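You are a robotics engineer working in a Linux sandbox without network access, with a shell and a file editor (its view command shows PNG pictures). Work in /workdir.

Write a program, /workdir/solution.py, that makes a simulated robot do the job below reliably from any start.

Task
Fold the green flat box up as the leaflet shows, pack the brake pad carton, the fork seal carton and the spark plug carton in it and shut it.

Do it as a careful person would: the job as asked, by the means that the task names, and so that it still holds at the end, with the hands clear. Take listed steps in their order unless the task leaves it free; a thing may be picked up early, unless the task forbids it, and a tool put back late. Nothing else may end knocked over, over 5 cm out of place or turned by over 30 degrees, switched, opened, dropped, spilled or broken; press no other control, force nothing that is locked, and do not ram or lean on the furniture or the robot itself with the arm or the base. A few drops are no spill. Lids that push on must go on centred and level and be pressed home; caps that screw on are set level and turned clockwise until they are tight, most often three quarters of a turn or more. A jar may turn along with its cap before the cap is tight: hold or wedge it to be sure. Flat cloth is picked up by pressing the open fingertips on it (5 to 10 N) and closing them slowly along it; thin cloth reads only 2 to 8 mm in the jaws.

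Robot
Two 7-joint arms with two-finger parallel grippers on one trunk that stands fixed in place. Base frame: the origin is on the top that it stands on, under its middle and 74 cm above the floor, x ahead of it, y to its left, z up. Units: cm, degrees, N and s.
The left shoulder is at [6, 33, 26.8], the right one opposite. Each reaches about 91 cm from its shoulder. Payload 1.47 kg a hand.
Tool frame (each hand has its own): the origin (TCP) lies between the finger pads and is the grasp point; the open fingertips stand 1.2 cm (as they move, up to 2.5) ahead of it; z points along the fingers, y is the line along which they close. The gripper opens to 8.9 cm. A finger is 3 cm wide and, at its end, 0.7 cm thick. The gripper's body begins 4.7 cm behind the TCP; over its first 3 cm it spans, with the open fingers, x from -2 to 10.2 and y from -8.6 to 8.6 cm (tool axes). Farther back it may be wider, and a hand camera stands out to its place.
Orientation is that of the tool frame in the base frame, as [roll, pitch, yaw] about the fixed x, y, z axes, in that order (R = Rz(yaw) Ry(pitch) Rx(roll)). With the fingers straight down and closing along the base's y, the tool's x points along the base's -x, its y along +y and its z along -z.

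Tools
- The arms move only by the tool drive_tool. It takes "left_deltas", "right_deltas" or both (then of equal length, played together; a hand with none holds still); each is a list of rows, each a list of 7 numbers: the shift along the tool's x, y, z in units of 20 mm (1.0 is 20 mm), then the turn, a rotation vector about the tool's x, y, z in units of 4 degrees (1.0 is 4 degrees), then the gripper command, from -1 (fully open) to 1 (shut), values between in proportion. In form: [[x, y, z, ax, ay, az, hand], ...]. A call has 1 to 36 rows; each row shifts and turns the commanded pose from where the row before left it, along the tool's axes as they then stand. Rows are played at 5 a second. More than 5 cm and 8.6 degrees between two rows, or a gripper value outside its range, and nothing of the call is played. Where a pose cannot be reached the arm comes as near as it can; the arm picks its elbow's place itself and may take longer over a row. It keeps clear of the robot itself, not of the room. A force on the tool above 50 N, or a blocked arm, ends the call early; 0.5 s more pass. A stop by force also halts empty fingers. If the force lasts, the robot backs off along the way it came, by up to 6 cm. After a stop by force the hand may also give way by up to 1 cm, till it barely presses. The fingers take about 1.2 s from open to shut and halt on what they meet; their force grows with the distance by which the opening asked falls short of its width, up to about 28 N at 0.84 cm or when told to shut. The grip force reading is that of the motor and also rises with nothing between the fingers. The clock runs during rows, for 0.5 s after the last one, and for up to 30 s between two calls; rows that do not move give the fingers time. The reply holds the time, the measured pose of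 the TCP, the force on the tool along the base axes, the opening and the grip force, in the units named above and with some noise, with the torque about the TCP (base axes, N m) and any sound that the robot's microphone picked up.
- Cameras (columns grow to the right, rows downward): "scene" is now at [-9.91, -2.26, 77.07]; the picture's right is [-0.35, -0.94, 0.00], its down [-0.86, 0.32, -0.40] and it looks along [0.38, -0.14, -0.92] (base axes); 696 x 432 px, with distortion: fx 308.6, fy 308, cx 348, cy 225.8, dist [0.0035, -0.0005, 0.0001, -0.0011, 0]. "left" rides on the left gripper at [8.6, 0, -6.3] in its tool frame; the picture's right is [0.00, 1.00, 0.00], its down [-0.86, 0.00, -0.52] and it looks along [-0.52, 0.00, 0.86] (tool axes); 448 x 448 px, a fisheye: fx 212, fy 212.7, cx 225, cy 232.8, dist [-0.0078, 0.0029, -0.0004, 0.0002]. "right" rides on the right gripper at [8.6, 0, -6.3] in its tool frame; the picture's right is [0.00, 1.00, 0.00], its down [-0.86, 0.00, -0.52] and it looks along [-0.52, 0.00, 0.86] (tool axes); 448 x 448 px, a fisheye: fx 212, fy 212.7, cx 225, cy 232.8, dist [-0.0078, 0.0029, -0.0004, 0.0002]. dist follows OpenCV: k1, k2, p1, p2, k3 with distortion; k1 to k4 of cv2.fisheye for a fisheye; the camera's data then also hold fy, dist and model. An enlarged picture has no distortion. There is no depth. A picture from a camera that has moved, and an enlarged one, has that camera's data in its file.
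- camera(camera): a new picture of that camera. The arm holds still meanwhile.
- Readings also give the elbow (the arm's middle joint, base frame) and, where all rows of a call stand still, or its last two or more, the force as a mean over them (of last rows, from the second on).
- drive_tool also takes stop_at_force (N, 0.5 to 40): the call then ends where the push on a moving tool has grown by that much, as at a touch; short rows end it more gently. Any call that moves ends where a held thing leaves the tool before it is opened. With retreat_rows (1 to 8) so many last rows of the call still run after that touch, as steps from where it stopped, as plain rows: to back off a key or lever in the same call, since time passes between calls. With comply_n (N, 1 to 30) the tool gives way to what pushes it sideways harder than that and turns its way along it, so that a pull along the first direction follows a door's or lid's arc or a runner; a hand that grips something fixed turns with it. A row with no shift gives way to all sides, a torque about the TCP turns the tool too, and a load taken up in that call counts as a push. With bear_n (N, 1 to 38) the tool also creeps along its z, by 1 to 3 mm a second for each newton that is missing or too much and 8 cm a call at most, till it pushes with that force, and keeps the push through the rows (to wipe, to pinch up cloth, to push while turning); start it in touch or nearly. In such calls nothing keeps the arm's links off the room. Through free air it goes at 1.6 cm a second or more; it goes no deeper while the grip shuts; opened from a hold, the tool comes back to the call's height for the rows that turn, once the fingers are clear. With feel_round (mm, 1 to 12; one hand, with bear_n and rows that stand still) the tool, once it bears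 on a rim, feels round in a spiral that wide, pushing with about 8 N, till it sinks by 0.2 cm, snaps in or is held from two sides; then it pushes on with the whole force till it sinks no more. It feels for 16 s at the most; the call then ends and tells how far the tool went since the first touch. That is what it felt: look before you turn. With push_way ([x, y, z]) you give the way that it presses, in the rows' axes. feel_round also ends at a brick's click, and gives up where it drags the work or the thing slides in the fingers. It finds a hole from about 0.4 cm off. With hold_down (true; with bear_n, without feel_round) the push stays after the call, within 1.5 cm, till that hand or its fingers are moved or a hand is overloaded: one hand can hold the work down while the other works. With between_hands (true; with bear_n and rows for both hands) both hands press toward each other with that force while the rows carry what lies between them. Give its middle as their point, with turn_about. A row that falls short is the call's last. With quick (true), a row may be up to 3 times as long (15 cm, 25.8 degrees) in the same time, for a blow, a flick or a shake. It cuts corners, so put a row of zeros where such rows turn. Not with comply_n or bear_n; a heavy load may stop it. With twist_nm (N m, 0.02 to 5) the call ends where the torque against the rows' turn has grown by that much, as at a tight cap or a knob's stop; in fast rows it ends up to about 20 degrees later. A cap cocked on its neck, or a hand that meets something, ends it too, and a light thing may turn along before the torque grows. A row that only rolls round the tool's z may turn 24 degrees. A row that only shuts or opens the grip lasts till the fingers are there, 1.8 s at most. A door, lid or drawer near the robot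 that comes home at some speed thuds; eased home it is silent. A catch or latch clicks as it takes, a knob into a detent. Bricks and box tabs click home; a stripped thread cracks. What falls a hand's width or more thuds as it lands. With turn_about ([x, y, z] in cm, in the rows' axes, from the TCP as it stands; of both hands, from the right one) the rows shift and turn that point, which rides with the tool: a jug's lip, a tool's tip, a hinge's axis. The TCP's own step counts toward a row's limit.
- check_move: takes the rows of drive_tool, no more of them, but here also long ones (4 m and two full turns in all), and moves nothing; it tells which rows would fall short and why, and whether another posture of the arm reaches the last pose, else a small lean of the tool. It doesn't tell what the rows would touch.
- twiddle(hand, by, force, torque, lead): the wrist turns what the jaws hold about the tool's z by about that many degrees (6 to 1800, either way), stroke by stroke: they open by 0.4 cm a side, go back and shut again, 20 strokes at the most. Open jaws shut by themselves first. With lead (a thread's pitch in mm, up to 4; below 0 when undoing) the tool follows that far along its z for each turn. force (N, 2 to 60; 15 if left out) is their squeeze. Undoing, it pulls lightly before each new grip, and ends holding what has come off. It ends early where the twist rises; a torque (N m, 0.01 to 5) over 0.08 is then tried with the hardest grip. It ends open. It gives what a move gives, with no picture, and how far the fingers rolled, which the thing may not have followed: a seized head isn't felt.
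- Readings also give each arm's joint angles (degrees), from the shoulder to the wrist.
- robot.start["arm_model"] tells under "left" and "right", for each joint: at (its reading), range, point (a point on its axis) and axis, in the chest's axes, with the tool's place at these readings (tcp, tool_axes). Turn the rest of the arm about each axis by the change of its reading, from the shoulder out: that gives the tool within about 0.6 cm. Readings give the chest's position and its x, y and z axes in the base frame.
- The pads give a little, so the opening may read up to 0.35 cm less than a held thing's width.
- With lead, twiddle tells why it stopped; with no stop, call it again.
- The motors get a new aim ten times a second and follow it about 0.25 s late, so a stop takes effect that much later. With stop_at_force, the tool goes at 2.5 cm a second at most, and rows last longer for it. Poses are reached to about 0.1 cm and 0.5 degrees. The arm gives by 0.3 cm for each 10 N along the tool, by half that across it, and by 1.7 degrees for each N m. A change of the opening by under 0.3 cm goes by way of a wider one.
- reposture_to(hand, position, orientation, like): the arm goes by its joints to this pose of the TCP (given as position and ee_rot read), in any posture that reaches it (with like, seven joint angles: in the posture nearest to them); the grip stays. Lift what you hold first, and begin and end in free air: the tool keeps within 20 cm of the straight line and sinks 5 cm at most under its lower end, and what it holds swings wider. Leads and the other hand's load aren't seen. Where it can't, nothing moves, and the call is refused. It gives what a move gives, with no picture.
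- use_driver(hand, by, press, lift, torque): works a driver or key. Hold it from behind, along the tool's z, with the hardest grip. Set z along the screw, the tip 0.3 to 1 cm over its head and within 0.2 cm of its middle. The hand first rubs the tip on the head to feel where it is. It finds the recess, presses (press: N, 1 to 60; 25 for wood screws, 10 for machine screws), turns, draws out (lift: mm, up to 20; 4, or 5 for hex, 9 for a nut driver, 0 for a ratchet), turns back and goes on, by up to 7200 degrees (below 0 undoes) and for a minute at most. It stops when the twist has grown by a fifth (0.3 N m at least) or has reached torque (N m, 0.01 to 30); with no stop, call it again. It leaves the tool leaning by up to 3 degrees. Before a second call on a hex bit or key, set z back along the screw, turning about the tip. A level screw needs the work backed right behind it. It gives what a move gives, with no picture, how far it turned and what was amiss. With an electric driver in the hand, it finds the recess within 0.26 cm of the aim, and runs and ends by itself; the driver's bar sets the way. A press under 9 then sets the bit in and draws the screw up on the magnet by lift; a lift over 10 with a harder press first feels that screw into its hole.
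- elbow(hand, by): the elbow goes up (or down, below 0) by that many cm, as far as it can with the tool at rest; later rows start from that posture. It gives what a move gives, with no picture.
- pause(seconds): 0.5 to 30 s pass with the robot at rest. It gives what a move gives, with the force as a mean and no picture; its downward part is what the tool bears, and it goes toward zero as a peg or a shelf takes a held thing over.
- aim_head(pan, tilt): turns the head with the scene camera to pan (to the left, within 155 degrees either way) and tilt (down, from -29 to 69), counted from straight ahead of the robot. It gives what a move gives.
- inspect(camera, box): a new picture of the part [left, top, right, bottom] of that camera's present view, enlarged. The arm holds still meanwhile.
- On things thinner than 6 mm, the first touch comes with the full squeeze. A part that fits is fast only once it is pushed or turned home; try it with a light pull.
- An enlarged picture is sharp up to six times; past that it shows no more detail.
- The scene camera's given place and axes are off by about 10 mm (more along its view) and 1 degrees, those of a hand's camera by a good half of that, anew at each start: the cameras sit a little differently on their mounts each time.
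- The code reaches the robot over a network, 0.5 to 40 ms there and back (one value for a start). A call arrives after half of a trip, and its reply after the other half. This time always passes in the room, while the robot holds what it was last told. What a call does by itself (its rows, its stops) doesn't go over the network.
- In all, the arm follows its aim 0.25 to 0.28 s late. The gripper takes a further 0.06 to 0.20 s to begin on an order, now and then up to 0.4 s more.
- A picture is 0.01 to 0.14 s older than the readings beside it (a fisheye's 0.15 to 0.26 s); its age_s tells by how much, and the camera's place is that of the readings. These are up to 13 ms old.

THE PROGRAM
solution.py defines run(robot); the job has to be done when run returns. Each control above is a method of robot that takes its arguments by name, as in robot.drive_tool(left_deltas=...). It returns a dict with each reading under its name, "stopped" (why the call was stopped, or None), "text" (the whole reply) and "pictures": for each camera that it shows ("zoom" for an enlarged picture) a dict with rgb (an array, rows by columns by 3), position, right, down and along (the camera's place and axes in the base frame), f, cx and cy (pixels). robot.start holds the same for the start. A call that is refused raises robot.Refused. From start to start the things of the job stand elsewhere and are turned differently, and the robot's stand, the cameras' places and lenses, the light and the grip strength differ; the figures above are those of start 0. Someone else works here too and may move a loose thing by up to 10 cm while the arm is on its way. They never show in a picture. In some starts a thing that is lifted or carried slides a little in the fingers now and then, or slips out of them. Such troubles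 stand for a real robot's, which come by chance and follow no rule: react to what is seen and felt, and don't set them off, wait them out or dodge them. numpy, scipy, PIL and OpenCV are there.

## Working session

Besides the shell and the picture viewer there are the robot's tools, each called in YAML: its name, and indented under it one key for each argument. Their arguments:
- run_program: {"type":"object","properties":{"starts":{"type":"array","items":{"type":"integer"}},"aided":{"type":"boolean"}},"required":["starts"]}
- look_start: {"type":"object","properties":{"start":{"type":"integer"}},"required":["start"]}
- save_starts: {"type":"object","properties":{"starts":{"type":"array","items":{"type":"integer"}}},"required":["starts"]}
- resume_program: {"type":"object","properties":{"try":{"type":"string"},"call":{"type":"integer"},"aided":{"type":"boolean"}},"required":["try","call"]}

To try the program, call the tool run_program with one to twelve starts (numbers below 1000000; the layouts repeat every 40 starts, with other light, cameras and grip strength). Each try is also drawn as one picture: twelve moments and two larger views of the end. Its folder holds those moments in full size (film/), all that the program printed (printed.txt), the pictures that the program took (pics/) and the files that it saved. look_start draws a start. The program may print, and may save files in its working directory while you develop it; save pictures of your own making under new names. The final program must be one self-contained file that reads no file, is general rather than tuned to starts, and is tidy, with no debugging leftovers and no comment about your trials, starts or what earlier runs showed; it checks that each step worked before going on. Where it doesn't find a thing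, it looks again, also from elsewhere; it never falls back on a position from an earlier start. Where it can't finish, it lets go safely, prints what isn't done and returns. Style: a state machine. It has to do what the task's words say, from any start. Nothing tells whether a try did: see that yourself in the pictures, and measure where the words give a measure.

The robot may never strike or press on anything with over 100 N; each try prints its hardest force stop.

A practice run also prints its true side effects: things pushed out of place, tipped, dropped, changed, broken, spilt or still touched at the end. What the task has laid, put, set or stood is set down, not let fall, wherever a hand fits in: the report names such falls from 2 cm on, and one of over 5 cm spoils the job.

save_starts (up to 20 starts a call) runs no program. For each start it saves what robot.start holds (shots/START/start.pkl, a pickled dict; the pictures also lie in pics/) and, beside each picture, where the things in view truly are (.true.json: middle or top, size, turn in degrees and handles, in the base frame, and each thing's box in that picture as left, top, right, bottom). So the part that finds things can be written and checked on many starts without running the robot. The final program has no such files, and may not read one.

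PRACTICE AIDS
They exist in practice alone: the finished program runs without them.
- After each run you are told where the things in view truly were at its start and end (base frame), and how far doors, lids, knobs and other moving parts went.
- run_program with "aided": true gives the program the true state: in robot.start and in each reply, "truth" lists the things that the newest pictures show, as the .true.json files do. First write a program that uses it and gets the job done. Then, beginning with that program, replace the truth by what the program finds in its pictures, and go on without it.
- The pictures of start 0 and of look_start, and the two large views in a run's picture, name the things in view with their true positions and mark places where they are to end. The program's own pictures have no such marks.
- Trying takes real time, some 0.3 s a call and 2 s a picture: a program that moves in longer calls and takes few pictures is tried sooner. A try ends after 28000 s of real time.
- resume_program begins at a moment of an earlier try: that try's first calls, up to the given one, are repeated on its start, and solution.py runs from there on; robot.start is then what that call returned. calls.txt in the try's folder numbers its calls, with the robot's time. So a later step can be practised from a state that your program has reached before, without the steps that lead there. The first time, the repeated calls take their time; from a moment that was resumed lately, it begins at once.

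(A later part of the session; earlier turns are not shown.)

run_program:
  starts: [48,88,128,168,208]
  aided: true

```text
start 48: the program crashed; ended at 800 s after 541 calls; force stops 0; side effects: none; picture: runs/055_start48/film.png
truly, at the start (base frame, cm): green flat box middle [45.3, -57.2, 0.2], turned -42.0 degrees; brake pad carton middle [38.1, -23.2, 1.1], turned 88.0 degrees; green flat box inside top [45.4, -57.1, 0.3], turned -42.0 degrees; fork seal carton middle [49.4, -25.4, 1.0], turned -25.0 degrees; spark plug carton middle [31.3, -40.5, 1.2], turned 74.0 degrees; green flat box left back ear middle [43.4, -41.3, 0.2], turned to 0.0 degrees (shut 90.0, open 0.0); green flat box left side middle [36.4, -49.1, 0.2], turned to 0.0 degrees (shut 90.0, open 0.0); green flat box left lid wing middle [51.1, -34.3, 0.2], turned to 0.0 degrees (shut 90.0, open 0.0); green flat box back wall middle [52.4, -49.4, 0.2], turned to -0.0 degrees (shut 90.0, open 0.0); green flat box left front ear middle [29.2, -57.1, 0.2], turned to -0.0 degrees (shut 90.0, open 0.0); green flat box lid middle [59.1, -41.9, 0.2], turned to 0.0 degrees (shut 90.0, open 0.0); green flat box front wall middle [38.2, -65.1, 0.2], turned to -0.0 degrees (shut 90.0, open 0.0); green flat box wall top middle [36.4, -67.1, 0.2], turned to -0.0 degrees (shut 90.0, open 0.0); green flat box lid flap middle [65.6, -34.8, 0.2], turned to 0.0 degrees (shut 90.0, open 0.0); box leaflet middle [75.3, -17.6, 13.3], turned -45.0 degrees; green flat box inner wall middle [34.6, -69.1, 0.2], turned to 0.0 degrees (shut 90.0, open 0.0)
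truly, at the end (base frame, cm): green flat box middle [33.3, -17.9, 0.2], turned -152.0 degrees; brake pad carton middle [39.0, 17.9, 1.1], turned 88.0 degrees; green flat box inside top [33.3, -18.1, 0.3], turned -152.0 degrees; fork seal carton middle [48.0, 3.0, 1.0], turned -25.0 degrees; spark plug carton middle [24.1, 12.3, 1.2], turned 74.0 degrees; green flat box left side middle [42.0, -13.3, 2.6], turned to 84.9 degrees (shut 90.0, open 0.0); green flat box left back ear middle [43.4, -21.7, 2.8], turned to 84.2 degrees (shut 90.0, open 0.0); green flat box left front ear middle [35.6, -7.4, 2.8], turned to 83.7 degrees (shut 90.0, open 0.0); green flat box inner wall middle [29.1, -10.1, 5.3], turned to 63.9 degrees (shut 90.0, open 0.0); green flat box back wall middle [38.2, -27.2, 0.2], turned to -0.0 degrees (shut 90.0, open 0.0); green flat box front wall middle [28.7, -9.4, 2.0], turned to 51.1 degrees (shut 90.0, open 0.0); green flat box wall top middle [28.0, -8.1, 4.2], turned to 46.3 degrees (shut 90.0, open 0.0); green flat box right back ear middle [30.8, -28.4, 2.7], turned to 82.7 degrees (shut 90.0, open 0.0); green flat box left lid wing middle [52.9, -31.2, 0.2], turned to 0.0 degrees (shut 90.0, open 0.0); green flat box right side middle [24.6, -22.5, 2.6], turned to 87.3 degrees (shut 90.0, open 0.0); green flat box right front ear middle [23.4, -14.0, 2.7], turned to 85.1 degrees (shut 90.0, open 0.0)
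truly, parts that move: green flat box left back ear turns from 90 (shut) to 0 (open) degrees: 0 at the start, -21.9 to 146.3 on the way, 84.2 at the end; green flat box left side turns from 90 (shut) to 0 (open) degrees: 0 at the start, 0 to 144.1 on the way, 84.9 at the end; green flat box left lid wing turns from 90 (shut) to 0 (open) degrees: 0 at the start, 0 to 0.1 on the way, 0 at the end; green flat box back wall turns from 90 (shut) to 0 (open) degrees: -0 at the start, -0.2 to 0.4 on the way, -0 at the end; green flat box left front ear turns from 90 (shut) to 0 (open) degrees: -0 at the start, -22 to 145.9 on the way, 83.7 at the end; green flat box lid turns from 90 (shut) to 0 (open) degrees: 0 at the start, -0.1 to 0.1 on the way, -0 at the end; green flat box front wall turns from 90 (shut) to 0 (open) degrees: -0 at the start, -0.1 to 90 on the way, 51.1 at the end; green flat box wall top turns from 90 (shut) to 0 (open) degrees: -0 at the start, -0 to 92.2 on the way, 46.3 at the end
loop

start 88: the program ran to its end; ended at 850 s after 589 calls; force stops 1, the hardest at 50 N; side effects: none; picture: runs/055_start88/film.png
truly, at the start (base frame, cm): green flat box middle [45.3, -57.2, 0.2], turned -42.0 degrees; brake pad carton middle [38.1, -23.2, 1.1], turned 88.0 degrees; green flat box inside top [45.4, -57.1, 0.3], turned -42.0 degrees; fork seal carton middle [49.4, -25.4, 1.0], turned -25.0 degrees; spark plug carton middle [31.3, -40.5, 1.2], turned 74.0 degrees; green flat box inner wall middle [34.6, -69.1, 0.2], turned to 0.0 degrees (shut 90.0, open 0.0); green flat box left front ear middle [29.2, -57.1, 0.2], turned to -0.0 degrees (shut 90.0, open 0.0); green flat box wall top middle [36.4, -67.1, 0.2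], turned to -0.0 degrees (shut 90.0, open 0.0); green flat box front wall middle [38.2, -65.1, 0.2], turned to -0.0 degrees (shut 90.0, open 0.0); green flat box left side middle [36.3, -49.1, 0.2], turned to 0.0 degrees (shut 90.0, open 0.0); green flat box right front ear middle [47.0, -73.3, 0.2], turned to -0.0 degrees (shut 90.0, open 0.0); green flat box right side middle [54.3, -65.3, 0.2], turned to 0.0 degrees (shut 90.0, open 0.0); box leaflet middle [75.3, -17.6, 13.3], turned -45.0 degrees
truly, at the end (base frame, cm): green flat box middle [32.2, -17.6, 0.2], turned -152.0 degrees; brake pad carton middle [39.1, 18.0, 1.1], turned 88.0 degrees; green flat box inside top [32.3, -17.7, 0.3], turned -152.0 degrees; fork seal carton middle [48.0, 3.0, 1.0], turned -25.0 degrees; spark plug carton middle [24.1, 11.9, 1.2], turned -106.0 degrees; green flat box left back ear middle [42.5, -21.4, 2.7], turned to 80.9 degrees (shut 90.0, open 0.0); green flat box left side middle [40.9, -12.9, 2.6], turned to 85.7 degrees (shut 90.0, open 0.0); green flat box wall top middle [26.9, -7.7, 4.2], turned to 31.3 degrees (shut 90.0, open 0.0); green flat box inner wall middle [27.8, -9.3, 5.9], turned to 62.2 degrees (shut 90.0, open 0.0); green flat box right back ear middle [29.9, -28.2, 2.7], turned to 80.4 degrees (shut 90.0, open 0.0); green flat box back wall middle [37.3, -26.8, 0.4], turned to 6.9 degrees (shut 90.0, open 0.0); green flat box left front ear middle [34.5, -7.1, 2.8], turned to 83.9 degrees (shut 90.0, open 0.0); green flat box right side middle [23.7, -22.2, 2.6], turned to 87.5 degrees (shut 90.0, open 0.0); green flat box front wall middle [27.6, -9.0, 2.0], turned to 51.0 degrees (shut 90.0, open 0.0); green flat box right front ear middle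 [22.4, -13.7, 2.7], turned to 85.3 degrees (shut 90.0, open 0.0); green flat box lid middle [42.0, -35.6, 1.4], turned to -1.6 degrees (shut 90.0, open 0.0)
truly, parts that move: green flat box inner wall turns from 90 (shut) to 0 (open) degrees: 0 at the start, -1.5 to 112.5 on the way, 62.2 at the end; green flat box left front ear turns from 90 (shut) to 0 (open) degrees: -0 at the start, -27.9 to 142.5 on the way, 83.9 at the end; green flat box wall top turns from 90 (shut) to 0 (open) degrees: -0 at the start, -0 to 90.4 on the way, 31.3 at the end; green flat box front wall turns from 90 (shut) to 0 (open) degrees: -0 at the start, -0 to 91.1 on the way, 51 at the end; green flat box left side turns from 90 (shut) to 0 (open) degrees: 0 at the start, 0 to 146.6 on the way, 85.7 at the end; green flat box right front ear turns from 90 (shut) to 0 (open) degrees: -0 at the start, -42.5 to 145.6 on the way, 85.3 at the end; green flat box right side turns from 90 (shut) to 0 (open) degrees: 0 at the start, 0 to 150.3 on the way, 87.5 at the end; green flat box left lid wing turns from 90 (shut) to 0 (open) degrees: 0 at the start, 0 to 0.1 on the way, 0.1 at the end

start 128: the program crashed; ended at 345 s after 225 calls; force stops 0; side effects: none; picture: runs/055_start128/film.png
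truly, at the start (base frame, cm): green flat box middle [45.3, -57.2, 0.2], turned -42.0 degrees; brake pad carton middle [38.1, -23.2, 1.1], turned 88.0 degrees; green flat box inside top [45.4, -57.1, 0.3], turned -42.0 degrees; fork seal carton middle [49.4, -25.4, 1.0], turned -25.0 degrees; spark plug carton middle [31.3, -40.5, 1.2], turned 74.0 degrees; green flat box left side middle [36.3, -49.1, 0.2], turned to 0.0 degrees (shut 90.0, open 0.0); green flat box left back ear middle [43.4, -41.3, 0.2], turned to 0.0 degrees (shut 90.0, open 0.0); green flat box back wall middle [52.4, -49.4, 0.2], turned to -0.0 degrees (shut 90.0, open 0.0); green flat box left front ear middle [29.2, -57.1, 0.2], turned to -0.0 degrees (shut 90.0, open 0.0); green flat box front wall middle [38.2, -65.1, 0.2], turned to -0.0 degrees (shut 90.0, open 0.0); green flat box left lid wing middle [51.1, -34.3, 0.2], turned to 0.0 degrees (shut 90.0, open 0.0); green flat box wall top middle [36.4, -67.1, 0.2], turned to -0.0 degrees (shut 90.0, open 0.0); green flat box lid middle [59.1, -41.9, 0.2], turned to 0.0 degrees (shut 90.0, open 0.0); green flat box inner wall middle [34.6, -69.1, 0.2], turned to 0.0 degrees (shut 90.0, open 0.0); green flat box right side middle [54.3, -65.3, 0.2], turned to 0.0 degrees (shut 90.0, open 0.0); green flat box right back ear middle [61.3, -57.5, 0.2], turned to 0.0 degrees (shut 90.0, open 0.0)
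truly, at the end (base frame, cm): green flat box middle [33.2, -18.0, 0.2], turned -152.0 degrees; brake pad carton middle [39.1, 18.1, 1.1], turned 88.0 degrees; green flat box inside top [33.2, -18.1, 0.3], turned -152.0 degrees; fork seal carton middle [47.7, 3.1, 1.0], turned -25.0 degrees; spark plug carton middle [24.1, 12.2, 1.2], turned -106.0 degrees; green flat box left side middle [41.8, -13.4, 2.6], turned to 86.9 degrees (shut 90.0, open 0.0); green flat box left back ear middle [43.2, -21.7, 2.7], turned to 86.1 degrees (shut 90.0, open 0.0); green flat box left front ear middle [35.4, -7.5, 2.7], turned to 82.1 degrees (shut 90.0, open 0.0); green flat box back wall middle [38.1, -27.3, 0.2], turned to -0.1 degrees (shut 90.0, open 0.0); green flat box right back ear middle [30.6, -28.6, 2.9], turned to 81.6 degrees (shut 90.0, open 0.0); green flat box front wall middle [28.2, -8.6, 0.2], turned to 0.2 degrees (shut 90.0, open 0.0); green flat box left lid wing middle [52.7, -31.3, 0.2], turned to 0.1 degrees (shut 90.0, open 0.0); green flat box right side middle [24.4, -22.6, 2.6], turned to 83.1 degrees (shut 90.0, open 0.0); green flat box right front ear middle [23.1, -14.1, 2.9], turned to 83.2 degrees (shut 90.0, open 0.0); green flat box wall top middle [26.9, -6.2, 0.2], turned to 0.3 degrees (shut 90.0, open 0.0); green flat box lid middle [42.8, -36.2, 0.2], turned to 0.1 degrees (shut 90.0, open 0.0)
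truly, parts that move: green flat box left side turns from 90 (shut) to 0 (open) degrees: 0 at the start, 0 to 147 on the way, 86.9 at the end; green flat box left back ear turns from 90 (shut) to 0 (open) degrees: 0 at the start, -28.8 to 150.6 on the way, 86.1 at the end; green flat box back wall turns from 90 (shut) to 0 (open) degrees: -0 at the start, -0.4 to 0.1 on the way, -0.1 at the end; green flat box left front ear turns from 90 (shut) to 0 (open) degrees: -0 at the start, -28.9 to 143.9 on the way, 82.1 at the end; green flat box front wall turns from 90 (shut) to 0 (open) degrees: -0 at the start, -0 to 0.3 on the way, 0.2 at the end; green flat box left lid wing turns from 90 (shut) to 0 (open) degrees: 0 at the start, 0 to 0.1 on the way, 0.1 at the end; green flat box wall top turns from 90 (shut) to 0 (open) degrees: -0 at the start, -0 to 0.4 on the way, 0.3 at the end; green flat box lid turns from 90 (shut) to 0 (open) degrees: 0 at the start, -0.1 to 0.2 on the way, 0.1 at the end
loop

start 168: the program crashed; ended at 349 s after 222 calls; force stops 1, the hardest at 50 N; side effects: none; picture: runs/055_start168/film.png
truly, at the start (base frame, cm): green flat box middle [45.3, -57.2, 0.2], turned -42.0 degrees; brake pad carton middle [38.1, -23.2, 1.1], turned 88.0 degrees; green flat box inside top [45.4, -57.1, 0.3], turned -42.0 degrees; fork seal carton middle [49.4, -25.4, 1.0], turned -25.0 degrees; spark plug carton middle [31.3, -40.5, 1.2], turned 74.0 degrees; green flat box left side middle [36.3, -49.1, 0.2], turned to 0.0 degrees (shut 90.0, open 0.0); green flat box left front ear middle [29.2, -57.1, 0.2], turned to -0.0 degrees (shut 90.0, open 0.0); green flat box front wall middle [38.2, -65.1, 0.2], turned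 to -0.0 degrees (shut 90.0, open 0.0); green flat box left back ear middle [43.4, -41.3, 0.2], turned to 0.0 degrees (shut 90.0, open 0.0); green flat box wall top middle [36.4, -67.1, 0.2], turned to -0.0 degrees (shut 90.0, open 0.0); green flat box back wall middle [52.4, -49.4, 0.2], turned to -0.0 degrees (shut 90.0, open 0.0); green flat box inner wall middle [34.6, -69.1, 0.2], turned to 0.0 degrees (shut 90.0, open 0.0); box leaflet middle [75.3, -17.6, 13.3], turned -45.0 degrees; green flat box right side middle [54.3, -65.3, 0.2], turned to 0.0 degrees (shut 90.0, open 0.0); green flat box left lid wing middle [51.1, -34.3, 0.2], turned to 0.0 degrees (shut 90.0, open 0.0); green flat box right front ear middle [47.0, -73.3, 0.2], turned to -0.0 degrees (shut 90.0, open 0.0)
truly, at the end (base frame, cm): green flat box middle [33.2, -17.9, 0.2], turned -152.0 degrees; brake pad carton middle [39.0, 18.0, 1.1], turned 88.0 degrees; green flat box inside top [33.3, -18.1, 0.3], turned -152.0 degrees; fork seal carton middle [49.5, 5.6, 1.0], turned -25.0 degrees; spark plug carton middle [23.9, 11.8, 1.2], turned -106.0 degrees; green flat box left side middle [41.8, -13.3, 2.6], turned to 86.5 degrees (shut 90.0, open 0.0); green flat box left back ear middle [43.3, -21.8, 2.7], turned to 83.4 degrees (shut 90.0, open 0.0); green flat box left front ear middle [35.4, -7.4, 2.7], turned to 82.0 degrees (shut 90.0, open 0.0); green flat box back wall middle [38.2, -27.3, 0.2], turned to 0.0 degrees (shut 90.0, open 0.0); green flat box right back ear middle [30.6, -28.5, 2.8], turned to 82.5 degrees (shut 90.0, open 0.0); green flat box front wall middle [28.2, -8.6, 0.2], turned to 0.0 degrees (shut 90.0, open 0.0); green flat box left lid wing middle [52.8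, -31.2, 0.2], turned to 0.1 degrees (shut 90.0, open 0.0); green flat box right side middle [24.4, -22.6, 2.6], turned to 83.7 degrees (shut 90.0, open 0.0); green flat box right front ear middle [23.1, -14.0, 2.9], turned to 82.7 degrees (shut 90.0, open 0.0); green flat box wall top middle [26.9, -6.2, 0.2], turned to 0.2 degrees (shut 90.0, open 0.0); green flat box lid middle [42.9, -36.1, 0.2], turned to -0.0 degrees (shut 90.0, open 0.0)
truly, parts that move: green flat box left side turns from 90 (shut) to 0 (open) degrees: 0 at the start, 0 to 146.6 on the way, 86.5 at the end; green flat box left front ear turns from 90 (shut) to 0 (open) degrees: -0 at the start, -27.9 to 142.9 on the way, 82 at the end; green flat box front wall turns from 90 (shut) to 0 (open) degrees: -0 at the start, -0 to 0.2 on the way, 0 at the end; green flat box left back ear turns from 90 (shut) to 0 (open) degrees: 0 at the start, -27.9 to 145.4 on the way, 83.4 at the end; green flat box wall top turns from 90 (shut) to 0 (open) degrees: -0 at the start, -0 to 0.2 on the way, 0.2 at the end; green flat box back wall turns from 90 (shut) to 0 (open) degrees: -0 at the start, -0.2 to 0.1 on the way, 0 at the end; green flat box inner wall turns from 90 (shut) to 0 (open) degrees: 0 at the start, 0 to 0 on the way, -0 at the end; green flat box right side turns from 90 (shut) to 0 (open) degrees: 0 at the start, 0 to 148.9 on the way, 83.7 at the end
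loop

start 208: the program ran to its end; ended at 805 s after 515 calls; force stops 0; side effects: none; picture: runs/055_start208/film.png
truly, at the start (base frame, cm): green flat box middle [45.3, -57.2, 0.2], turned -42.0 degrees; brake pad carton middle [38.1, -23.2, 1.1], turned 88.0 degrees; green flat box inside top [45.4, -57.1, 0.3], turned -42.0 degrees; fork seal carton middle [49.4, -25.4, 1.0], turned -25.0 degrees; spark plug carton middle [31.3, -40.5, 1.2], turned 74.0 degrees; green flat box left side middle [36.3, -49.1, 0.2], turned to 0.0 degrees (shut 90.0, open 0.0); green flat box left front ear middle [29.2, -57.1, 0.2], turned to -0.0 degrees (shut 90.0, open 0.0); green flat box left back ear middle [43.4, -41.3, 0.2], turned to 0.0 degrees (shut 90.0, open 0.0); green flat box front wall middle [38.2, -65.1, 0.2], turned to -0.0 degrees (shut 90.0, open 0.0); green flat box wall top middle [36.4, -67.1, 0.2], turned to -0.0 degrees (shut 90.0, open 0.0); green flat box back wall middle [52.4, -49.4, 0.2], turned to -0.0 degrees (shut 90.0, open 0.0); green flat box inner wall middle [34.6, -69.1, 0.2], turned to 0.0 degrees (shut 90.0, open 0.0); green flat box left lid wing middle [51.1, -34.3, 0.2], turned to 0.0 degrees (shut 90.0, open 0.0); box leaflet middle [75.3, -17.6, 13.3], turned -45.0 degrees; green flat box lid middle [59.1, -41.9, 0.2], turned to 0.0 degrees (shut 90.0, open 0.0); green flat box right side middle [54.3, -65.3, 0.2], turned to 0.0 degrees (shut 90.0, open 0.0)
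truly, at the end (base frame, cm): green flat box middle [20.1, -13.5, 0.2], turned -119.0 degrees; brake pad carton middle [17.2, -14.2, 1.4], turned -118.0 degrees; green flat box inside top [20.2, -13.6, 0.3], turned -119.0 degrees; fork seal carton middle [25.0, -10.3, 1.3], turned -119.0 degrees; spark plug carton middle [22.0, -18.5, 1.5], turned -118.0 degrees; green flat box lid middle [27.7, -17.7, 11.3], turned to 55.6 degrees (shut 90.0, open 0.0); green flat box lid flap middle [24.1, -15.7, 17.5], turned to 101.9 degrees (shut 90.0, open 0.0); green flat box right lid wing middle [21.6, -24.9, 11.0], turned to 90.0 degrees (shut 90.0, open 0.0); green flat box left lid wing middle [30.4, -8.8, 11.0], turned to 94.6 degrees (shut 90.0, open 0.0); green flat box back wall middle [28.5, -18.1, 2.1], turned to 52.7 degrees (shut 90.0, open 0.0); green flat box right back ear middle [23.7, -23.5, 2.6], turned to 86.8 degrees (shut 90.0, open 0.0); green flat box left back ear middle [30.4, -11.2, 2.6], turned to 86.8 degrees (shut 90.0, open 0.0); green flat box right side middle [15.4, -22.0, 2.6], turned to 89.4 degrees (shut 90.0, open 0.0); green flat box left side middle [24.7, -5.0, 2.6], turned to 89.4 degrees (shut 90.0, open 0.0); green flat box wall top middle [13.2, -9.8, 5.0], turned to 80.7 degrees (shut 90.0, open 0.0); green flat box inner wall middle [13.5, -9.9, 2.7], turned to 98.3 degrees (shut 90.0, open 0.0)
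truly, parts that move: green flat box left side turns from 90 (shut) to 0 (open) degrees: 0 at the start, 0 to 146.8 on the way, 89.4 at the end; green flat box left front ear turns from 90 (shut) to 0 (open) degrees: -0 at the start, -27.9 to 145 on the way, 89.6 at the end; green flat box left back ear turns from 90 (shut) to 0 (open) degrees: 0 at the start, -27.9 to 144.3 on the way, 86.8 at the end; green flat box front wall turns from 90 (shut) to 0 (open) degrees: -0 at the start, -0 to 90 on the way, 89.5 at the end; green flat box wall top turns from 90 (shut) to 0 (open) degrees: -0 at the start, -0 to 91.1 on the way, 80.7 at the end; green flat box back wall turns from 90 (shut) to 0 (open) degrees: -0 at the start, -0.1 to 90.5 on the way, 52.7 at the end; green flat box inner wall turns from 90 (shut) to 0 (open) degrees: 0 at the start, -1.5 to 109.6 on the way, 98.3 at the end; green flat box left lid wing turns from 90 (shut) to 0 (open) degrees: 0 at the start, 0 to 161.4 on the way, 94.6 at the end
```

```bash
cd /workdir; sed -n '/fold front wall/,$p' runs/055_start208/log.txt | grep -v "^ edge\|^ prised\|^ set\|^ felt\|^ held" | cut -c1-150
```

```text
t324 #205 == fold front wall [  33.1  -18.  -152. ]
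 lost 52 t354 r tip[ 0.1 -15.6 4.9] F[-0 -0 -0] H[0 5 13] | d[-0 0.1] WT=14
 shut t402 r tip[-0.2 -4.6 2.6] F[-3 2 6] H[-0 3 16] | d[-0.1 0 ] FW=85 IW=65 LS=90 RS=90
 released t405 r tip[0 -9.9 11.3] F[-0 -0 -0] H[-1 1 16] | d[-0.1 -0 ] FW=45 IW=31 LFE=84 LS=87 RFE=85 RS=87 WT=46
 up t410 r tip[-0.1 -6.5 5.1] F[-0 -3 -0] H[-0 1 16] w5.9 | d[-0 -0.1] FW=79 LFE=88 LS=85 RFE=88
 open 172 t411 r tip[-0.1 -6.8 4.4] F[2 -7 4] H[-1 1 17] w5.7 | d[-0.1 -0 ] FW=73 IW=40 WT=54
 open 188 t413 r tip[-0.2 -6.7 3.8] F[0 -7 3] H[0 1 17] w5.3 | d[-0.1 0 ] IW=46 WT=61
 open 203 t414 r tip[-0.2 -6.7 3.3] F[0 -5 2] H[-0 2 16] w4.9 | d[-0.1 0 ] IW=61 LS=88 RS=88 WT=57
 open 217 t414 r tip[-0.2 -6.6 2.9] F[-0 -4 1] H[-0 2 16] w4.6 | d[-0.1 0 ] FW=80 IW=79 WT=46
 open 230 t416 r tip[-0.2 -6.7 2.5] F[-2 -2 1] H[-1 2 17] w4.1 | d[-0.1 0 ] FW=84 IW=108 WT=26
   STOP row 1 (right hand): the held thing left the tool; the commanded pose is no
 open 242 t420 r tip[-0 -7 1.9] F[3 -4 -1] H[0 2 15] w2.6 | d[0 0] FW=89 IW=86 WT=67
 low t421 r tip[-0.1 -7.4 1.7] F[3 -4 2] H[-0 1 15] w1.8 | d[0 0] IW=94 WT=72
 pinched t423 r tip[-0.1 -7.8 1.7] F[-1 -3 -1] H[1 2 17] w0.9 | d[0 0] IW=110
 left t426 r tip[-0.1 -7.8 9.9] F[-0 1 -1] H[-0 1 17] w2.9 | d[0 0] IW=108
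   TEXT heard: click, click
 top True 2 t433 r tip[-0 -7.8 5.1] F[7 1 20] H[1 1 16] | d[0 0] IW=98 WT=81
t434 #280 == fold left lid wing [  33.1  -18.  -152. ]
 left t487 r tip[-12.3 22.2 8.8] F[-1 -1 1] H[6 -0 14] | d[0.3 0.2] LLW=95
t487 #316 == slide right lid wing [  33.1  -17.8 -152. ]
t503 #326 == fold right lid wing [  33.1  -20.8 -122. ]
 left t550 r tip[12.5 22.2 8.9] F[-0 0 -0] H[-5 -0 14] | d[0.1 0.3] RLW=95
t550 #359 == fold lid flap [  33.1  -20.8 -122. ]
 left t587 r tip[0 31.3 8.7] F[-0 0 -0] H[-1 -4 14] | d[0.1 0.3] LF=102
t587 #386 == fold cartons [  33.1  -20.8 -122. ]
t648 #426 == fold lid [  33.1  -20.8 -122. ]
 pinched t667 r tip[9.2 20.5 1.5] F[-1 -1 -1] H[-1 1 15] w0.3 | d[0 0] RLW=90
 wall 15 t668 r tip[9.2 19.7 4.4] F[1 2 -3] H[-1 0 13] w0.3 | d[0 0] L=3
 wall 30 t670 r tip[9.3 18.5 7 ] F[0 2 -4] H[-1 -1 13] w0.3 | d[0 0] t1 
 wall 45 t671 r tip[9.3 17 8.8] F[3 3 -4] H[-1 -0 13] w0.3 | d[0.1 -0.1] L=-4 RBE=84 RFE=90
 wall 60 t672 r tip[9.3 15.3 10.2] F[1 4 -4] H[-0 -1 13] w0.3 | d[0.1 -0.1] L=-6 RBE=86
 lowered t677 r tip[9.2 17.4 8.2] F[2 -0 -1] H[-0 -1 13] w0.3 | d[0.1 -0.1] L=4 RBE=83
 let go t680 r tip[9.2 16.1 17.2] F[0 0 1] H[-1 -1 12] w3.2 | d[0.1 -0.1] BW=17 RBE=81
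 path t684 r tip[0 28.6 1 ] F[0 0 0] H[-1 -0 12] | d[0.1 -0.1] L=-1
 path t685 r tip[0.1 27.5 4.4] F[1 2 -1] H[-1 -1 12] | d[0.1 -0.1] 
 path t686 r tip[0.1 25.9 7.6] F[-1 1 -0] H[-1 -1 13] | d[0.1 -0.1] L=6
 path t688 r tip[0.1 23.9 10.5] F[0 0 -0] H[-1 0 12] | d[0.1 -0.1] RBE=84
 path t689 r tip[0.1 21.4 12.9] F[-0 -0 1] H[-1 -1 13] | d[0.1 -0.1] L=8
 path t690 r tip[0.1 18.4 14.8] F[1 1 0] H[-0 -1 13] | d[0.1 -0.1] L=10 RBE=86
 path t691 r tip[0 15.2 16.2] F[1 1 -1] H[-1 -0 13] | d[0.1 -0.1] 
 path t692 r tip[0.1 11.5 17.2] F[-0 0 0] H[-1 -1 13] | d[0.1 -0.1] BW=77
 path t693 r tip[0.1 8.4 17.2] F[-0 0 0] H[1 -1 13] | d[0.1 -0.1] BW=88
 path t694 r tip[0.1 5.6 16.1] F[-0 1 1] H[-0 -1 14] | d[0.1 -0.1] BW=90 L=19
 alone t698 r tip[0.1 5.6 16 ] F[1 1 1] H[1 1 -0] | d[-0.1 -1 ] LBE=90 L=15 RBE=90
 120 t699 r tip[0.1 3.7 14.8] F[1 1 1] H[-0 1 0] | d[-0.1 -1 ] L=25
 130 t700 r tip[0.1 2.4 13.3] F[-0 1 2] H[-0 -0 0] | d[-0.1 -1 ] L=35
 140 t702 r tip[0.1 1.3 11.7] F[0 -0 2] H[-0 -0 -0] | d[-0.1 -1 ] L=46
 150 t703 r tip[0.1 0.5 9.9] F[2 1 2] H[1 0 1] | d[-0.1 -1 ] L=56
 157 t704 r tip[0 -0.2 8.8] F[-1 0 2] H[-0 0 0] | d[-0.1 -1 ] L=64
 163 t705 r tip[0.1 -0.8 7.8] F[1 0 1] H[-0 1 -1] | d[-0.1 -1 ] L=71
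 168 t706 r tip[0.1 -1.1 7 ] F[-0 1 1] H[-1 0 0] | d[-0.1 -1 ] L=77
 173 t706 r tip[0 -1.4 6.2] F[0 1 2] H[-0 0 0] | d[-0.1 -1 ] L=84
 177 t707 r tip[0 -1.5 5.4] F[-1 1 3] H[0 -0 1] | d[-0.1 -1 ] L=90
 180 t708 r tip[0 -1.5 5.1] F[2 -0 10] H[0 -0 -0] | d[-0.1 -1 ] L=92
 pressed t709 r tip[0 -1.5 5.1] F[4 -0 12] H[-0 -1 1] | d[-0.1 -1 ] 
 forward t710 r tip[-0.1 -2.4 5 ] F[1 3 7] H[-0 -0 -0] | d[-0.1 -1 ] 
 up 1 t717 r tip[0.1 -2.7 5.7] F[-1 -1 -0] H[1 -0 0] | d[-0.1 -1 ] L=89
 up 4 t718 r tip[0.1 -2.7 8.6] F[1 -0 0] H[-1 -1 -0] | d[-0.1 -1 ] BW=85 L=76
 back t721 r tip[0.1 3.8 14.8] F[-1 0 -0] H[-0 0 -1] | d[-0.1 -1 ] BW=65 LBE=88 L=58 RBE=88
 120 t722 r tip[0 3.7 14.8] F[-0 -0 -0] H[-0 0 -0] | d[-0.1 -1 ] 
 130 t723 r tip[0 2.5 13.4] F[-0 1 4] H[1 -0 1] | d[-0.1 -2.7] LBE=90 RBE=90
 140 t724 r tip[0.1 1.3 11.8] F[0 3 3] H[-0 -0 0] | d[0 -4.9] LBE=92 RBE=91
 150 t725 r tip[0 0.5 10 ] F[0 1 1] H[0 -0 1] | d[0.1 -7.1] 
 157 t726 r tip[0 -0.2 9 ] F[0 2 5] H[1 -0 -0] | d[0.2 -8.4] BW=67 LBE=93
 163 t727 r tip[0 -0.7 8 ] F[-0 1 3] H[1 0 0] | d[0.2 -9.6] 
 168 t728 r tip[0.1 -1 7.1] F[1 3 3] H[1 0 1] | d[ 0.3 -10.5] 
 173 t729 r tip[0.1 -1.5 6.1] F[1 1 0] H[0 0 0] | d[ 0.5 -11.9] LBE=88 RBE=88
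 177 t730 r tip[0.1 -1.5 5.3] F[0 0 0] H[0 0 -0] | d[ 0.5 -12.5] BW=65
 180 t731 r tip[-0.1 -1.5 4.9] F[-1 2 4] H[-0 -1 0] | d[ 0.6 -12.7] 
 pressed t732 r tip[0.1 -1.6 3.6] F[0 2 1] H[-1 0 -0] | d[ 0.8 -14 ] BW=55
 forward t734 r tip[0.1 -2.6 3.6] F[0 2 1] H[-1 -0 -0] | d[ 0.9 -15 ] L=56
 up 1 t751 r tip[0.1 -2.6 4.6] F[-1 1 0] H[1 -0 -0] | d[ 0.9 -15 ] BW=53
 up 4 t752 r tip[0 -2.6 7.6] F[1 0 -0] H[-0 -0 0] | d[ 0.9 -15 ] 
 back t755 r tip[0.2 3.8 14.8] F[-1 0 -1] H[0 1 0] | d[ 0.9 -15 ] 
 120 t756 r tip[0.2 3.8 14.8] F[1 -0 0] H[0 -1 -1] | d[ 0.9 -15 ] 
 130 t757 r tip[0 2.4 13.3] F[-0 0 0] H[-0 0 -1] | d[ 0.9 -15 ] 
 140 t758 r tip[0.1 1.3 11.7] F[0 -0 0] H[-0 -0 -1] | d[ 0.9 -15 ] 
 150 t759 r tip[0.1 0.5 9.9] F[-1 1 0] H[-0 -1 -0] | d[ 0.9 -15 ] 
 157 t760 r tip[0.1 -0.1 8.8] F[0 -0 0] H[0 -0 0] | d[ 0.9 -15 ] 
 163 t761 r tip[0.1 -0.7 7.9] F[-1 -1 0] H[-0 0 0] | d[ 0.9 -15 ] 
 168 t762 r tip[0 -1 6.9] F[0 1 0] H[0 -0 1] | d[ 0.9 -15 ] 
 173 t763 r tip[0.1 -1.3 6.1] F[1 1 -1] H[0 0 -1] | d[ 0.9 -15 ] 
 177 t764 r tip[0.1 -1.5 5.3] F[0 -0 -0] H[-0 0 -0] | d[ 0.9 -15 ] 
 180 t764 r tip[0.1 -1.6 4.7] F[0 0 -0] H[-0 -0 1] | d[ 0.9 -15 ] 
 pressed t768 r tip[0 -1.6 3.5] F[-0 0 -1] H[-0 0 -0] | d[ 0.9 -15 ] 
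 forward t769 r tip[0 -2.5 3.6] F[1 0 0] H[-0 -0 0] | d[ 0.9 -15 ] 
 up 1 t801 r tip[0.1 -2.6 4.6] F[0 -0 0] H[-0 -0 0] | d[ 0.9 -15 ] 
 up 4 t802 r tip[0.1 -2.6 7.5] F[0 -0 0] H[0 0 0] | d[ 0.9 -15 ] 
 back t805 r tip[0.1 3.9 14.7] F[-1 -0 -1] H[-1 0 1] | d[ 0.9 -15 ] 
t805 #515 == finish lid [  33.3  -20.7 -122. ]
```

```bash
cd /workdir; sed -n '/fold front wall/,$p' runs/055_start88/log.txt | cut -c1-140 | head -62; echo; sed -n '/fold front wall/,$p' runs/055_start48/log.txt | cut -c1-140 | head -34; tail -3 runs/055_start128/log.txt; grep -h "TEXT\|STOP" runs/055_*/log.txt | sort | uniq -c
```

```text
t309 #197 == fold front wall [  33.   -17.8 -152. ]
 edge t340 r tip[-0.3 -18.9 0.1] F[ 2 -10 5] H[-0 5 13] | d[-0 -0.1] 
 lost 52 t347 r tip[-0.2 -15.8 4.9] F[-0 -0 0] H[0 5 13] | d[0 0] WT=15
 set t352 r tip[-0.2 -20 0.8] F[-0 -0 0] H[0 5 13] | d[-0 -0.1] 
 felt 160 0.1 t362 r tip[0.2 -5.2 5.8] F[-0 0 0] H[1 3 13] | d[-0 -0.1] WT=18
 edge t369 r tip[-0.1 -19.5 0.1] F[1 -9 2] H[-0 3 13] | d[-0 -0.1] 
 prised t377 r tip[ 0.1 -14.9 4.9] F[-1 -2 0] H[-0 4 13] | d[-0 -0.1] FW=12 IW=12 WT=64
 set t382 r tip[ 0 -20 0.7] F[0 0 2] H[-0 4 13] | d[-0 -0.1] FW=-0 IW=1 WT=29
 felt 160 4.2 t392 r tip[0 -5.3 6 ] F[-1 -1 4] H[0 3 15] | d[-0 -0.1] FW=78 IW=12 LFE=89 RFE=88 WT=76
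 shut t396 r tip[-0.2 -4.6 2.7] F[-3 3 4] H[0 3 13] | d[-0 -0.1] FW=84 IW=76 LS=90 RS=90 WT=61
 released t399 r tip[-0 -9.9 11.4] F[1 1 -0] H[-1 2 14] | d[-0 -0.2] FW=44 IW=37 LFE=83 LS=86 RFE=85 RS=88 WT=46
 up t404 r tip[-0.1 -6.5 5.1] F[-1 -3 -0] H[-1 1 14] w5.6 | d[-0 -0.2] FW=84 LFE=89 LS=84 RFE=89
 open 172 t405 r tip[-0.1 -6.9 4.1] F[1 -7 -1] H[1 2 14] w5.8 | d[-0 -0.1] FW=70 IW=42 LFE=86 RFE=87
 open 188 t406 r tip[-0.1 -6.9 3.5] F[3 -8 2] H[-0 6 12] w5.2 | d[-0 0.1] FW=65 IW=52 WT=51
 open 203 t408 r tip[-0.1 -6.7 3.2] F[1 -4 2] H[1 5 12] w5.0 | d[-0 0.1] FW=71 IW=65 RS=86 WT=45
 open 217 t409 r tip[-0.1 -6.6 2.8] F[-1 -3 0] H[0 4 12] w4.8 | d[0 0] FW=76 IW=78 WT=38
 open 230 t410 r tip[-0.1 -6.8 2.5] F[-0 -4 0] H[-0 4 13] w4.7 | d[0 0] FW=79 IW=89 LFE=88 LS=87 WT=32
 open 242 t411 r tip[-0.1 -6.8 2.5] F[5 5 13] H[-1 3 13] w4.7 | d[0 0] IW=90
 low t412 r tip[-0.2 -7.1 1.8] F[-1 11 5] H[-0 -2 15] w4.4 | d[-0 -0.2] FW=82 IW=104 RFE=89 RS=88 WT=25
 pinched t415 r tip[-0.1 -7.3 1.6] F[-4 12 -0] H[0 -8 18] w4.3 | d[0.1 -0.5] IW=108 LS=89
 lifted t416 r tip[0.1 -7.4 1.8] F[-4 12 -3] H[ 1 -10 19] w4.2 | d[0.3 -0.6] WT=22
 lowered t418 r tip[0.1 -7.4 1.6] F[3 10 2] H[1 -9 20] w4.2 | d[0.3 -0.6] IW=110
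 left t420 r tip[0.3 -7.7 9.3] F[-2 6 -14] H[3 0 28] w4.5 | d[0.4 -2.6] t27 BW=27 FW=64 IW=98
 top False 0 t426 r tip[-0.1 -7.7 4.1] F[ 3 -19 2] H[-1 11 16] w4.5 | d[-0 -1.8] t8 BW=8 FW=82 IW=100 LFE=107 LS=92 RFE=107 RS=92 WT=18
 up t432 r tip[0.1 -5.9 4.8] F[1 -2 9] H[1 1 14] w5.8 | d[0.1 -3.7] BW=5 IW=62 LFE=89 LS=87 L=-2 RFE=89 RS=89 WT=62
 open 172 t433 r tip[0.1 -5.7 4.2] F[6 6 23] H[-0 1 16] w5.2 | d[0.1 -3.7] FW=87 IW=69 LS=89 WT=79
 open 188 t435 r tip[0 -5.9 3.3] F[3 -0 14] H[-0 1 14] w4.9 | d[0.1 -3.7] IW=72 WT=83
 open 203 t436 r tip[0.2 -5.6 2.5] F[1 2 -0] H[-0 0 15] w4.4 | d[0.1 -3.7] IW=82 WT=68
 open 217 t438 r tip[0.2 -5.8 2.2] F[-0 2 0] H[-1 0 14] w3.8 | d[0.1 -3.7] IW=83 WT=62
 open 230 t439 r tip[0.2 -6 1.8] F[0 1 1] H[-1 0 16] w3.3 | d[0.1 -3.7] WT=60
 open 242 t440 r tip[0.3 -6.2 1.4] F[-0 2 0] H[1 0 15] w2.6 | d[0.1 -3.7] IW=86
 low t441 r tip[0.3 -6.6 1.1] F[1 2 1] H[-1 1 15] w1.7 | d[0.1 -3.7] IW=88
 pinched t444 r tip[0.4 -7 1.1] F[-1 3 1] H[1 -0 16] | d[0 -3.8] FW=84 IW=81 WT=54
 left t446 r tip[0.2 -7 9.9] F[-0 0 0] H[-0 -4 16] w2.9 | d[0.1 -3.8] FW=49 IW=64 LFE=84 LS=86 RFE=86 WT=42
 top False 0 t451 r tip[0 -7.8 4.2] F[-1 -1 -0] H[0 -1 16] | d[0.1 -3.8] 
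 up t457 r tip[0.2 -6.8 4.8] F[ 3 -11 2] H[-1 6 12] w6.0 | d[0.3 -1.5] BW=7 FW=91 IW=60 LFE=103 RFE=103 RS=87 WT=48
 open 172 t458 r tip[0.2 -6.8 3.9] F[ 1 -11 0] H[-1 7 12] w5.9 | d[0.2 -1.5] 
 open 188 t460 r tip[0.1 -6.8 3.3] F[ 0 -12 1] H[-0 7 12] w5.6 | d[0.2 -1.3] t1 IW=67 WT=44
 open 203 t461 r tip[0.1 -6.8 3 ] F[ 2 -14 5] H[-1 7 12] w5.2 | d[0.2 -0.5] IW=79 LFE=99 RFE=100 WT=41
 open 217 t462 r tip[0 -6.8 2.6] F[ 1 -13 6] H[-0 7 11] w4.3 | d[0.1 0.2] IW=82 LFE=94 RFE=94 WT=60
 open 230 t464 r tip[0 -6.9 2.4] F[ 1 -15 12] H[-0 7 12] w3.8 | d[0.1 0.8] IW=93 LFE=92 RFE=92 WT=69
 open 242 t465 r tip[0 -7.1 2 ] F[-2 -12 10] H[-1 6 12] w3.6 | d[0.1 0.8] IW=99 LS=88 WT=72
 low t466 r tip[0 -7.1 2 ] F[2 1 18] H[-2 6 13] w3.5 | d[0.1 0.8] 
 pinched t468 r tip[0 -7.3 2 ] F[1 8 21] H[-1 5 13] w3.5 | d[0.1 0.6] 
 lifted t470 r tip[0 -7.5 1.9] F[-2 0 5] H[0 5 12] w3.4 | d[0.1 0.6] IW=107 LFE=90 RFE=90 WT=69
 lowered t471 r tip[0 -7.5 1.8] F[1 1 15] H[-1 7 13] w3.4 | d[0.1 0.6] 
   STOP row 3 (right hand): the held thing left the tool; the commanded pose is no
 left t477 r tip[0 -7.4 9.9] F[0 -0 0] H[1 3 16] w3.0 | d[0.2 0.4] FW=52 IW=64 LFE=84 LS=86 RFE=86 WT=42
 top True 0 t482 r tip[-0.1 -7.8 5.3] F[7 3 22] H[1 3 15] | d[0.2 0.4] IW=71 WT=46
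 up t488 r tip[-0.1 -6.4 5.1] F[0 -3 1] H[1 2 16] w5.6 | d[0.2 0.4] FW=77 IW=64 LFE=88 LS=84 RFE=88 WT=42
 open 172 t489 r tip[-0 -6.5 4.1] F[-1 -3 1] H[1 2 16] w5.5 | d[0.2 0.4] FW=71
 open 188 t491 r tip[-0 -6.4 3.5] F[-1 -0 0] H[0 3 16] w4.9 | d[0.2 0.4] FW=73 IW=81 WT=34
   STOP row 1 (right hand): the held thing left the tool; the commanded pose is no
 open 203 t493 r tip[0.1 -6.3 3.1] F[-3 -0 0] H[2 2 17] w4.9 | d[0.3 0.8] FW=67 IW=84 WT=23
 open 217 t494 r tip[0.2 -6.4 2.8] F[-4 -0 -1] H[1 2 18] w4.7 | d[0.4 0.8] FW=72 IW=99 WT=15
 open 230 t496 r tip[0.2 -6.5 2.4] F[-3 -0 -0] H[1 2 17] w4.7 | d[0.4 0.7] FW=74 IW=103 LS=88
 open 242 t496 r tip[0.1 -6.6 2.5] F[2 7 8] H[1 -0 18] w4.7 | d[0.3 0.6] 
 low t497 r tip[0 -6.8 2.4] F[5 15 16] H[1 -3 19] w4.7 | d[0.4 0.5] WT=17
 pinched t500 r tip[-0.1 -7.1 2.4] F[3 19 16] H[1 -8 22] w4.7 | d[0.4 0.3] WT=19
 lifted t501 r tip[0 -7.1 2.4] F[-7 15 0] H[2 -9 23] w4.7 | d[0.5 0.2] RS=89
 lowered t502 r tip[0 -7.2 2.4] F[5 15 16] H[ 1 -10 22] w4.7 | d[0.5 0.2] FW=73
   STOP row 3 (left hand): the force on the tool passed its limit at 50 N (the rea

t356 #221 == fold front wall [  33.1  -18.  -152. ]
 edge t384 r tip[-0.1 -18.7 0.1] F[3 -9 3] H[0 6 12] | d[0 0.1] LS=85
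 lost 52 t391 r tip[-0.1 -15.4 5.1] F[-0 -0 -0] H[0 5 13] | d[-0 0.1] WT=14
 set t396 r tip[ 0.1 -20.4 0.4] F[1 -1 -0] H[-0 5 13] | d[-0 0.1] 
 felt 160 -0.1 t406 r tip[0.1 -5.1 5.7] F[-0 1 0] H[0 4 14] | d[-0 0.1] WT=19
 edge t413 r tip[-0.3 -19.2 0.3] F[ 1 -11 4] H[1 4 14] | d[-0.1 0 ] WT=22
 prised t422 r tip[-0.2 -14.4 5 ] F[0 -3 0] H[1 3 13] | d[-0 0.1] FW=16 IW=11 WT=62
 set t427 r tip[ 0.1 -19.8 0.8] F[-0 -0 -0] H[-0 4 14] | d[-0.1 0 ] FW=1 IW=1 WT=28
 felt 160 4.9 t436 r tip[-0.2 -5.3 5.9] F[-2 1 6] H[-0 4 14] | d[-0.1 0 ] FW=77 IW=13 LFE=88 RFE=88 RS=85 WT=78
 shut t441 r tip[-0.4 -4.6 2.7] F[-2 3 7] H[0 3 13] | d[-0.1 0 ] FW=85 IW=72 LFE=89 LS=91 RS=91 WT=68
 released t444 r tip[-0.2 -9.9 11.3] F[0 0 0] H[1 2 15] | d[0 0] FW=44 IW=34 LFE=84 LS=85 RFE=84 RS=88 WT=46
 up t448 r tip[-0.2 -6.5 5.2] F[2 -4 0] H[-0 0 15] w5.7 | d[0 0] FW=82 LFE=88 RFE=89 RS=86
 open 172 t450 r tip[-0.2 -6.7 4.4] F[0 -7 -1] H[-1 2 14] w5.8 | d[0 0] FW=73 IW=40 LFE=87 WT=50
 open 188 t451 r tip[-0.2 -6.7 3.8] F[3 -7 5] H[0 3 13] w5.3 | d[-0 0.1] FW=71 IW=49 WT=55
 open 203 t452 r tip[-0.2 -6.7 3.4] F[-1 -6 -1] H[-0 3 14] w4.9 | d[-0 0.1] IW=61 LS=87 WT=53
 open 217 t453 r tip[-0.2 -6.6 2.9] F[0 -4 3] H[-1 3 14] w4.8 | d[-0 0.1] FW=78 IW=77 LFE=88 RS=88 WT=44
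 open 230 t454 r tip[-0.2 -6.6 2.7] F[-1 -2 2] H[0 4 13] w4.5 | d[0 0.1] FW=82 IW=98 WT=28
 open 242 t455 r tip[-0.2 -6.7 2.5] F[-2 6 5] H[0 1 14] w4.3 | d[0 0] IW=103 WT=25
 low t456 r tip[-0 -7.4 1.6] F[-1 -4 0] H[1 -0 15] w2.0 | d[0.1 -0 ] FW=89 IW=97 LFE=90 WT=67
 pinched t459 r tip[-0.1 -7.8 1.6] F[2 -2 0] H[0 2 14] w0.9 | d[0.1 0 ] IW=110 WT=70
 left t461 r tip[-0.1 -7.7 9.9] F[1 -1 -0] H[1 3 15] w3.0 | d[0.1 0 ] 
 top True 0 t467 r tip[-0.2 -7.7 5.3] F[8 3 21] H[1 2 14] | d[0.1 -0 ] FW=51 IW=69 LFE=85 RFE=85 WT=50
 up t474 r tip[-0.1 -6.4 5.4] F[0 -1 -2] H[1 1 14] w5.6 | d[0.1 -0 ] FW=83 IW=61 LFE=88 LS=84 RFE=89 WT=46
 open 172 t475 r tip[-0.1 -6.6 4.4] F[1 -4 1] H[-0 1 15] w5.5 | d[0.1 -0 ] FW=77
 open 188 t476 r tip[-0 -6.6 3.7] F[-1 -1 -0] H[0 1 15] w4.6 | d[0.1 -0 ] FW=80 IW=63
 open 203 t478 r tip[-0.1 -6.6 3.3] F[1 -1 1] H[1 1 14] w4.5 | d[0.1 -0 ] IW=70 LS=86 WT=49
 open 217 t479 r tip[-0.1 -6.6 3 ] F[-1 -0 1] H[0 1 15] w3.8 | d[0.1 -0 ] FW=85 IW=74 WT=54
 open 230 t481 r tip[0 -6.9 2.7] F[-2 -0 1] H[-1 1 14] w3.3 | d[0.1 -0 ] FW=87 IW=82 WT=57
 open 242 t482 r tip[0.1 -7.2 2.3] F[-0 -0 2] H[0 2 15] w2.6 | d[0.1 -0 ] IW=87 WT=63
 low t483 r tip[0 -7.5 1.8] F[1 4 -1] H[1 1 15] w1.8 | d[0.1 -0 ] FW=89 IW=100
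 pinched t486 r tip[-0 -7.9 1.8] F[-1 3 -1] H[0 -1 16] w0.9 | d[0.1 -0 ] IW=112 LS=88 WT=69
 left t489 r tip[-0.1 -7.8 9.8] F[-0 0 0] H[-1 -1 16] w3.0 | d[0 -0.1] FW=52 IW=63 LFE=84 LS=85 RFE=85 WT=47
 top True 0 t494 r tip[-0.2 -7.9 5.1] F[9 4 27] H[0 -2 15] | d[0 -0.1] FW=50 IW=72 LFE=87 LS=89 WT=49
 up t500 r tip[0.1 -6.5 5.2] F[1 -2 0] H[0 -0 16] w5.6 | d[0 -0.1] FW=83 IW=62 LFE=88 LS=84 RFE=89 WT=46
t317 #204 == slide front wall [  33.3  -17.8 -152. ]
t327 #211 == slide front wall [  33.2  -17.9 -152. ]
t336 #218 == slide front wall [  33.1  -17.9 -152. ]
      3    STOP row 1 (right hand): the held thing left the tool; the commanded pose is no
      1    STOP row 2 (right hand): the held thing left the tool; the commanded pose is no
      1    STOP row 3 (left hand): the force on the tool passed its limit at 50 N (the rea
      1    STOP row 3 (right hand): the held thing left the tool; the commanded pose is no
      1    STOP row 5 (right hand): the force on the tool passed its limit at 50 N (the re
      1    TEXT heard: click, click
```

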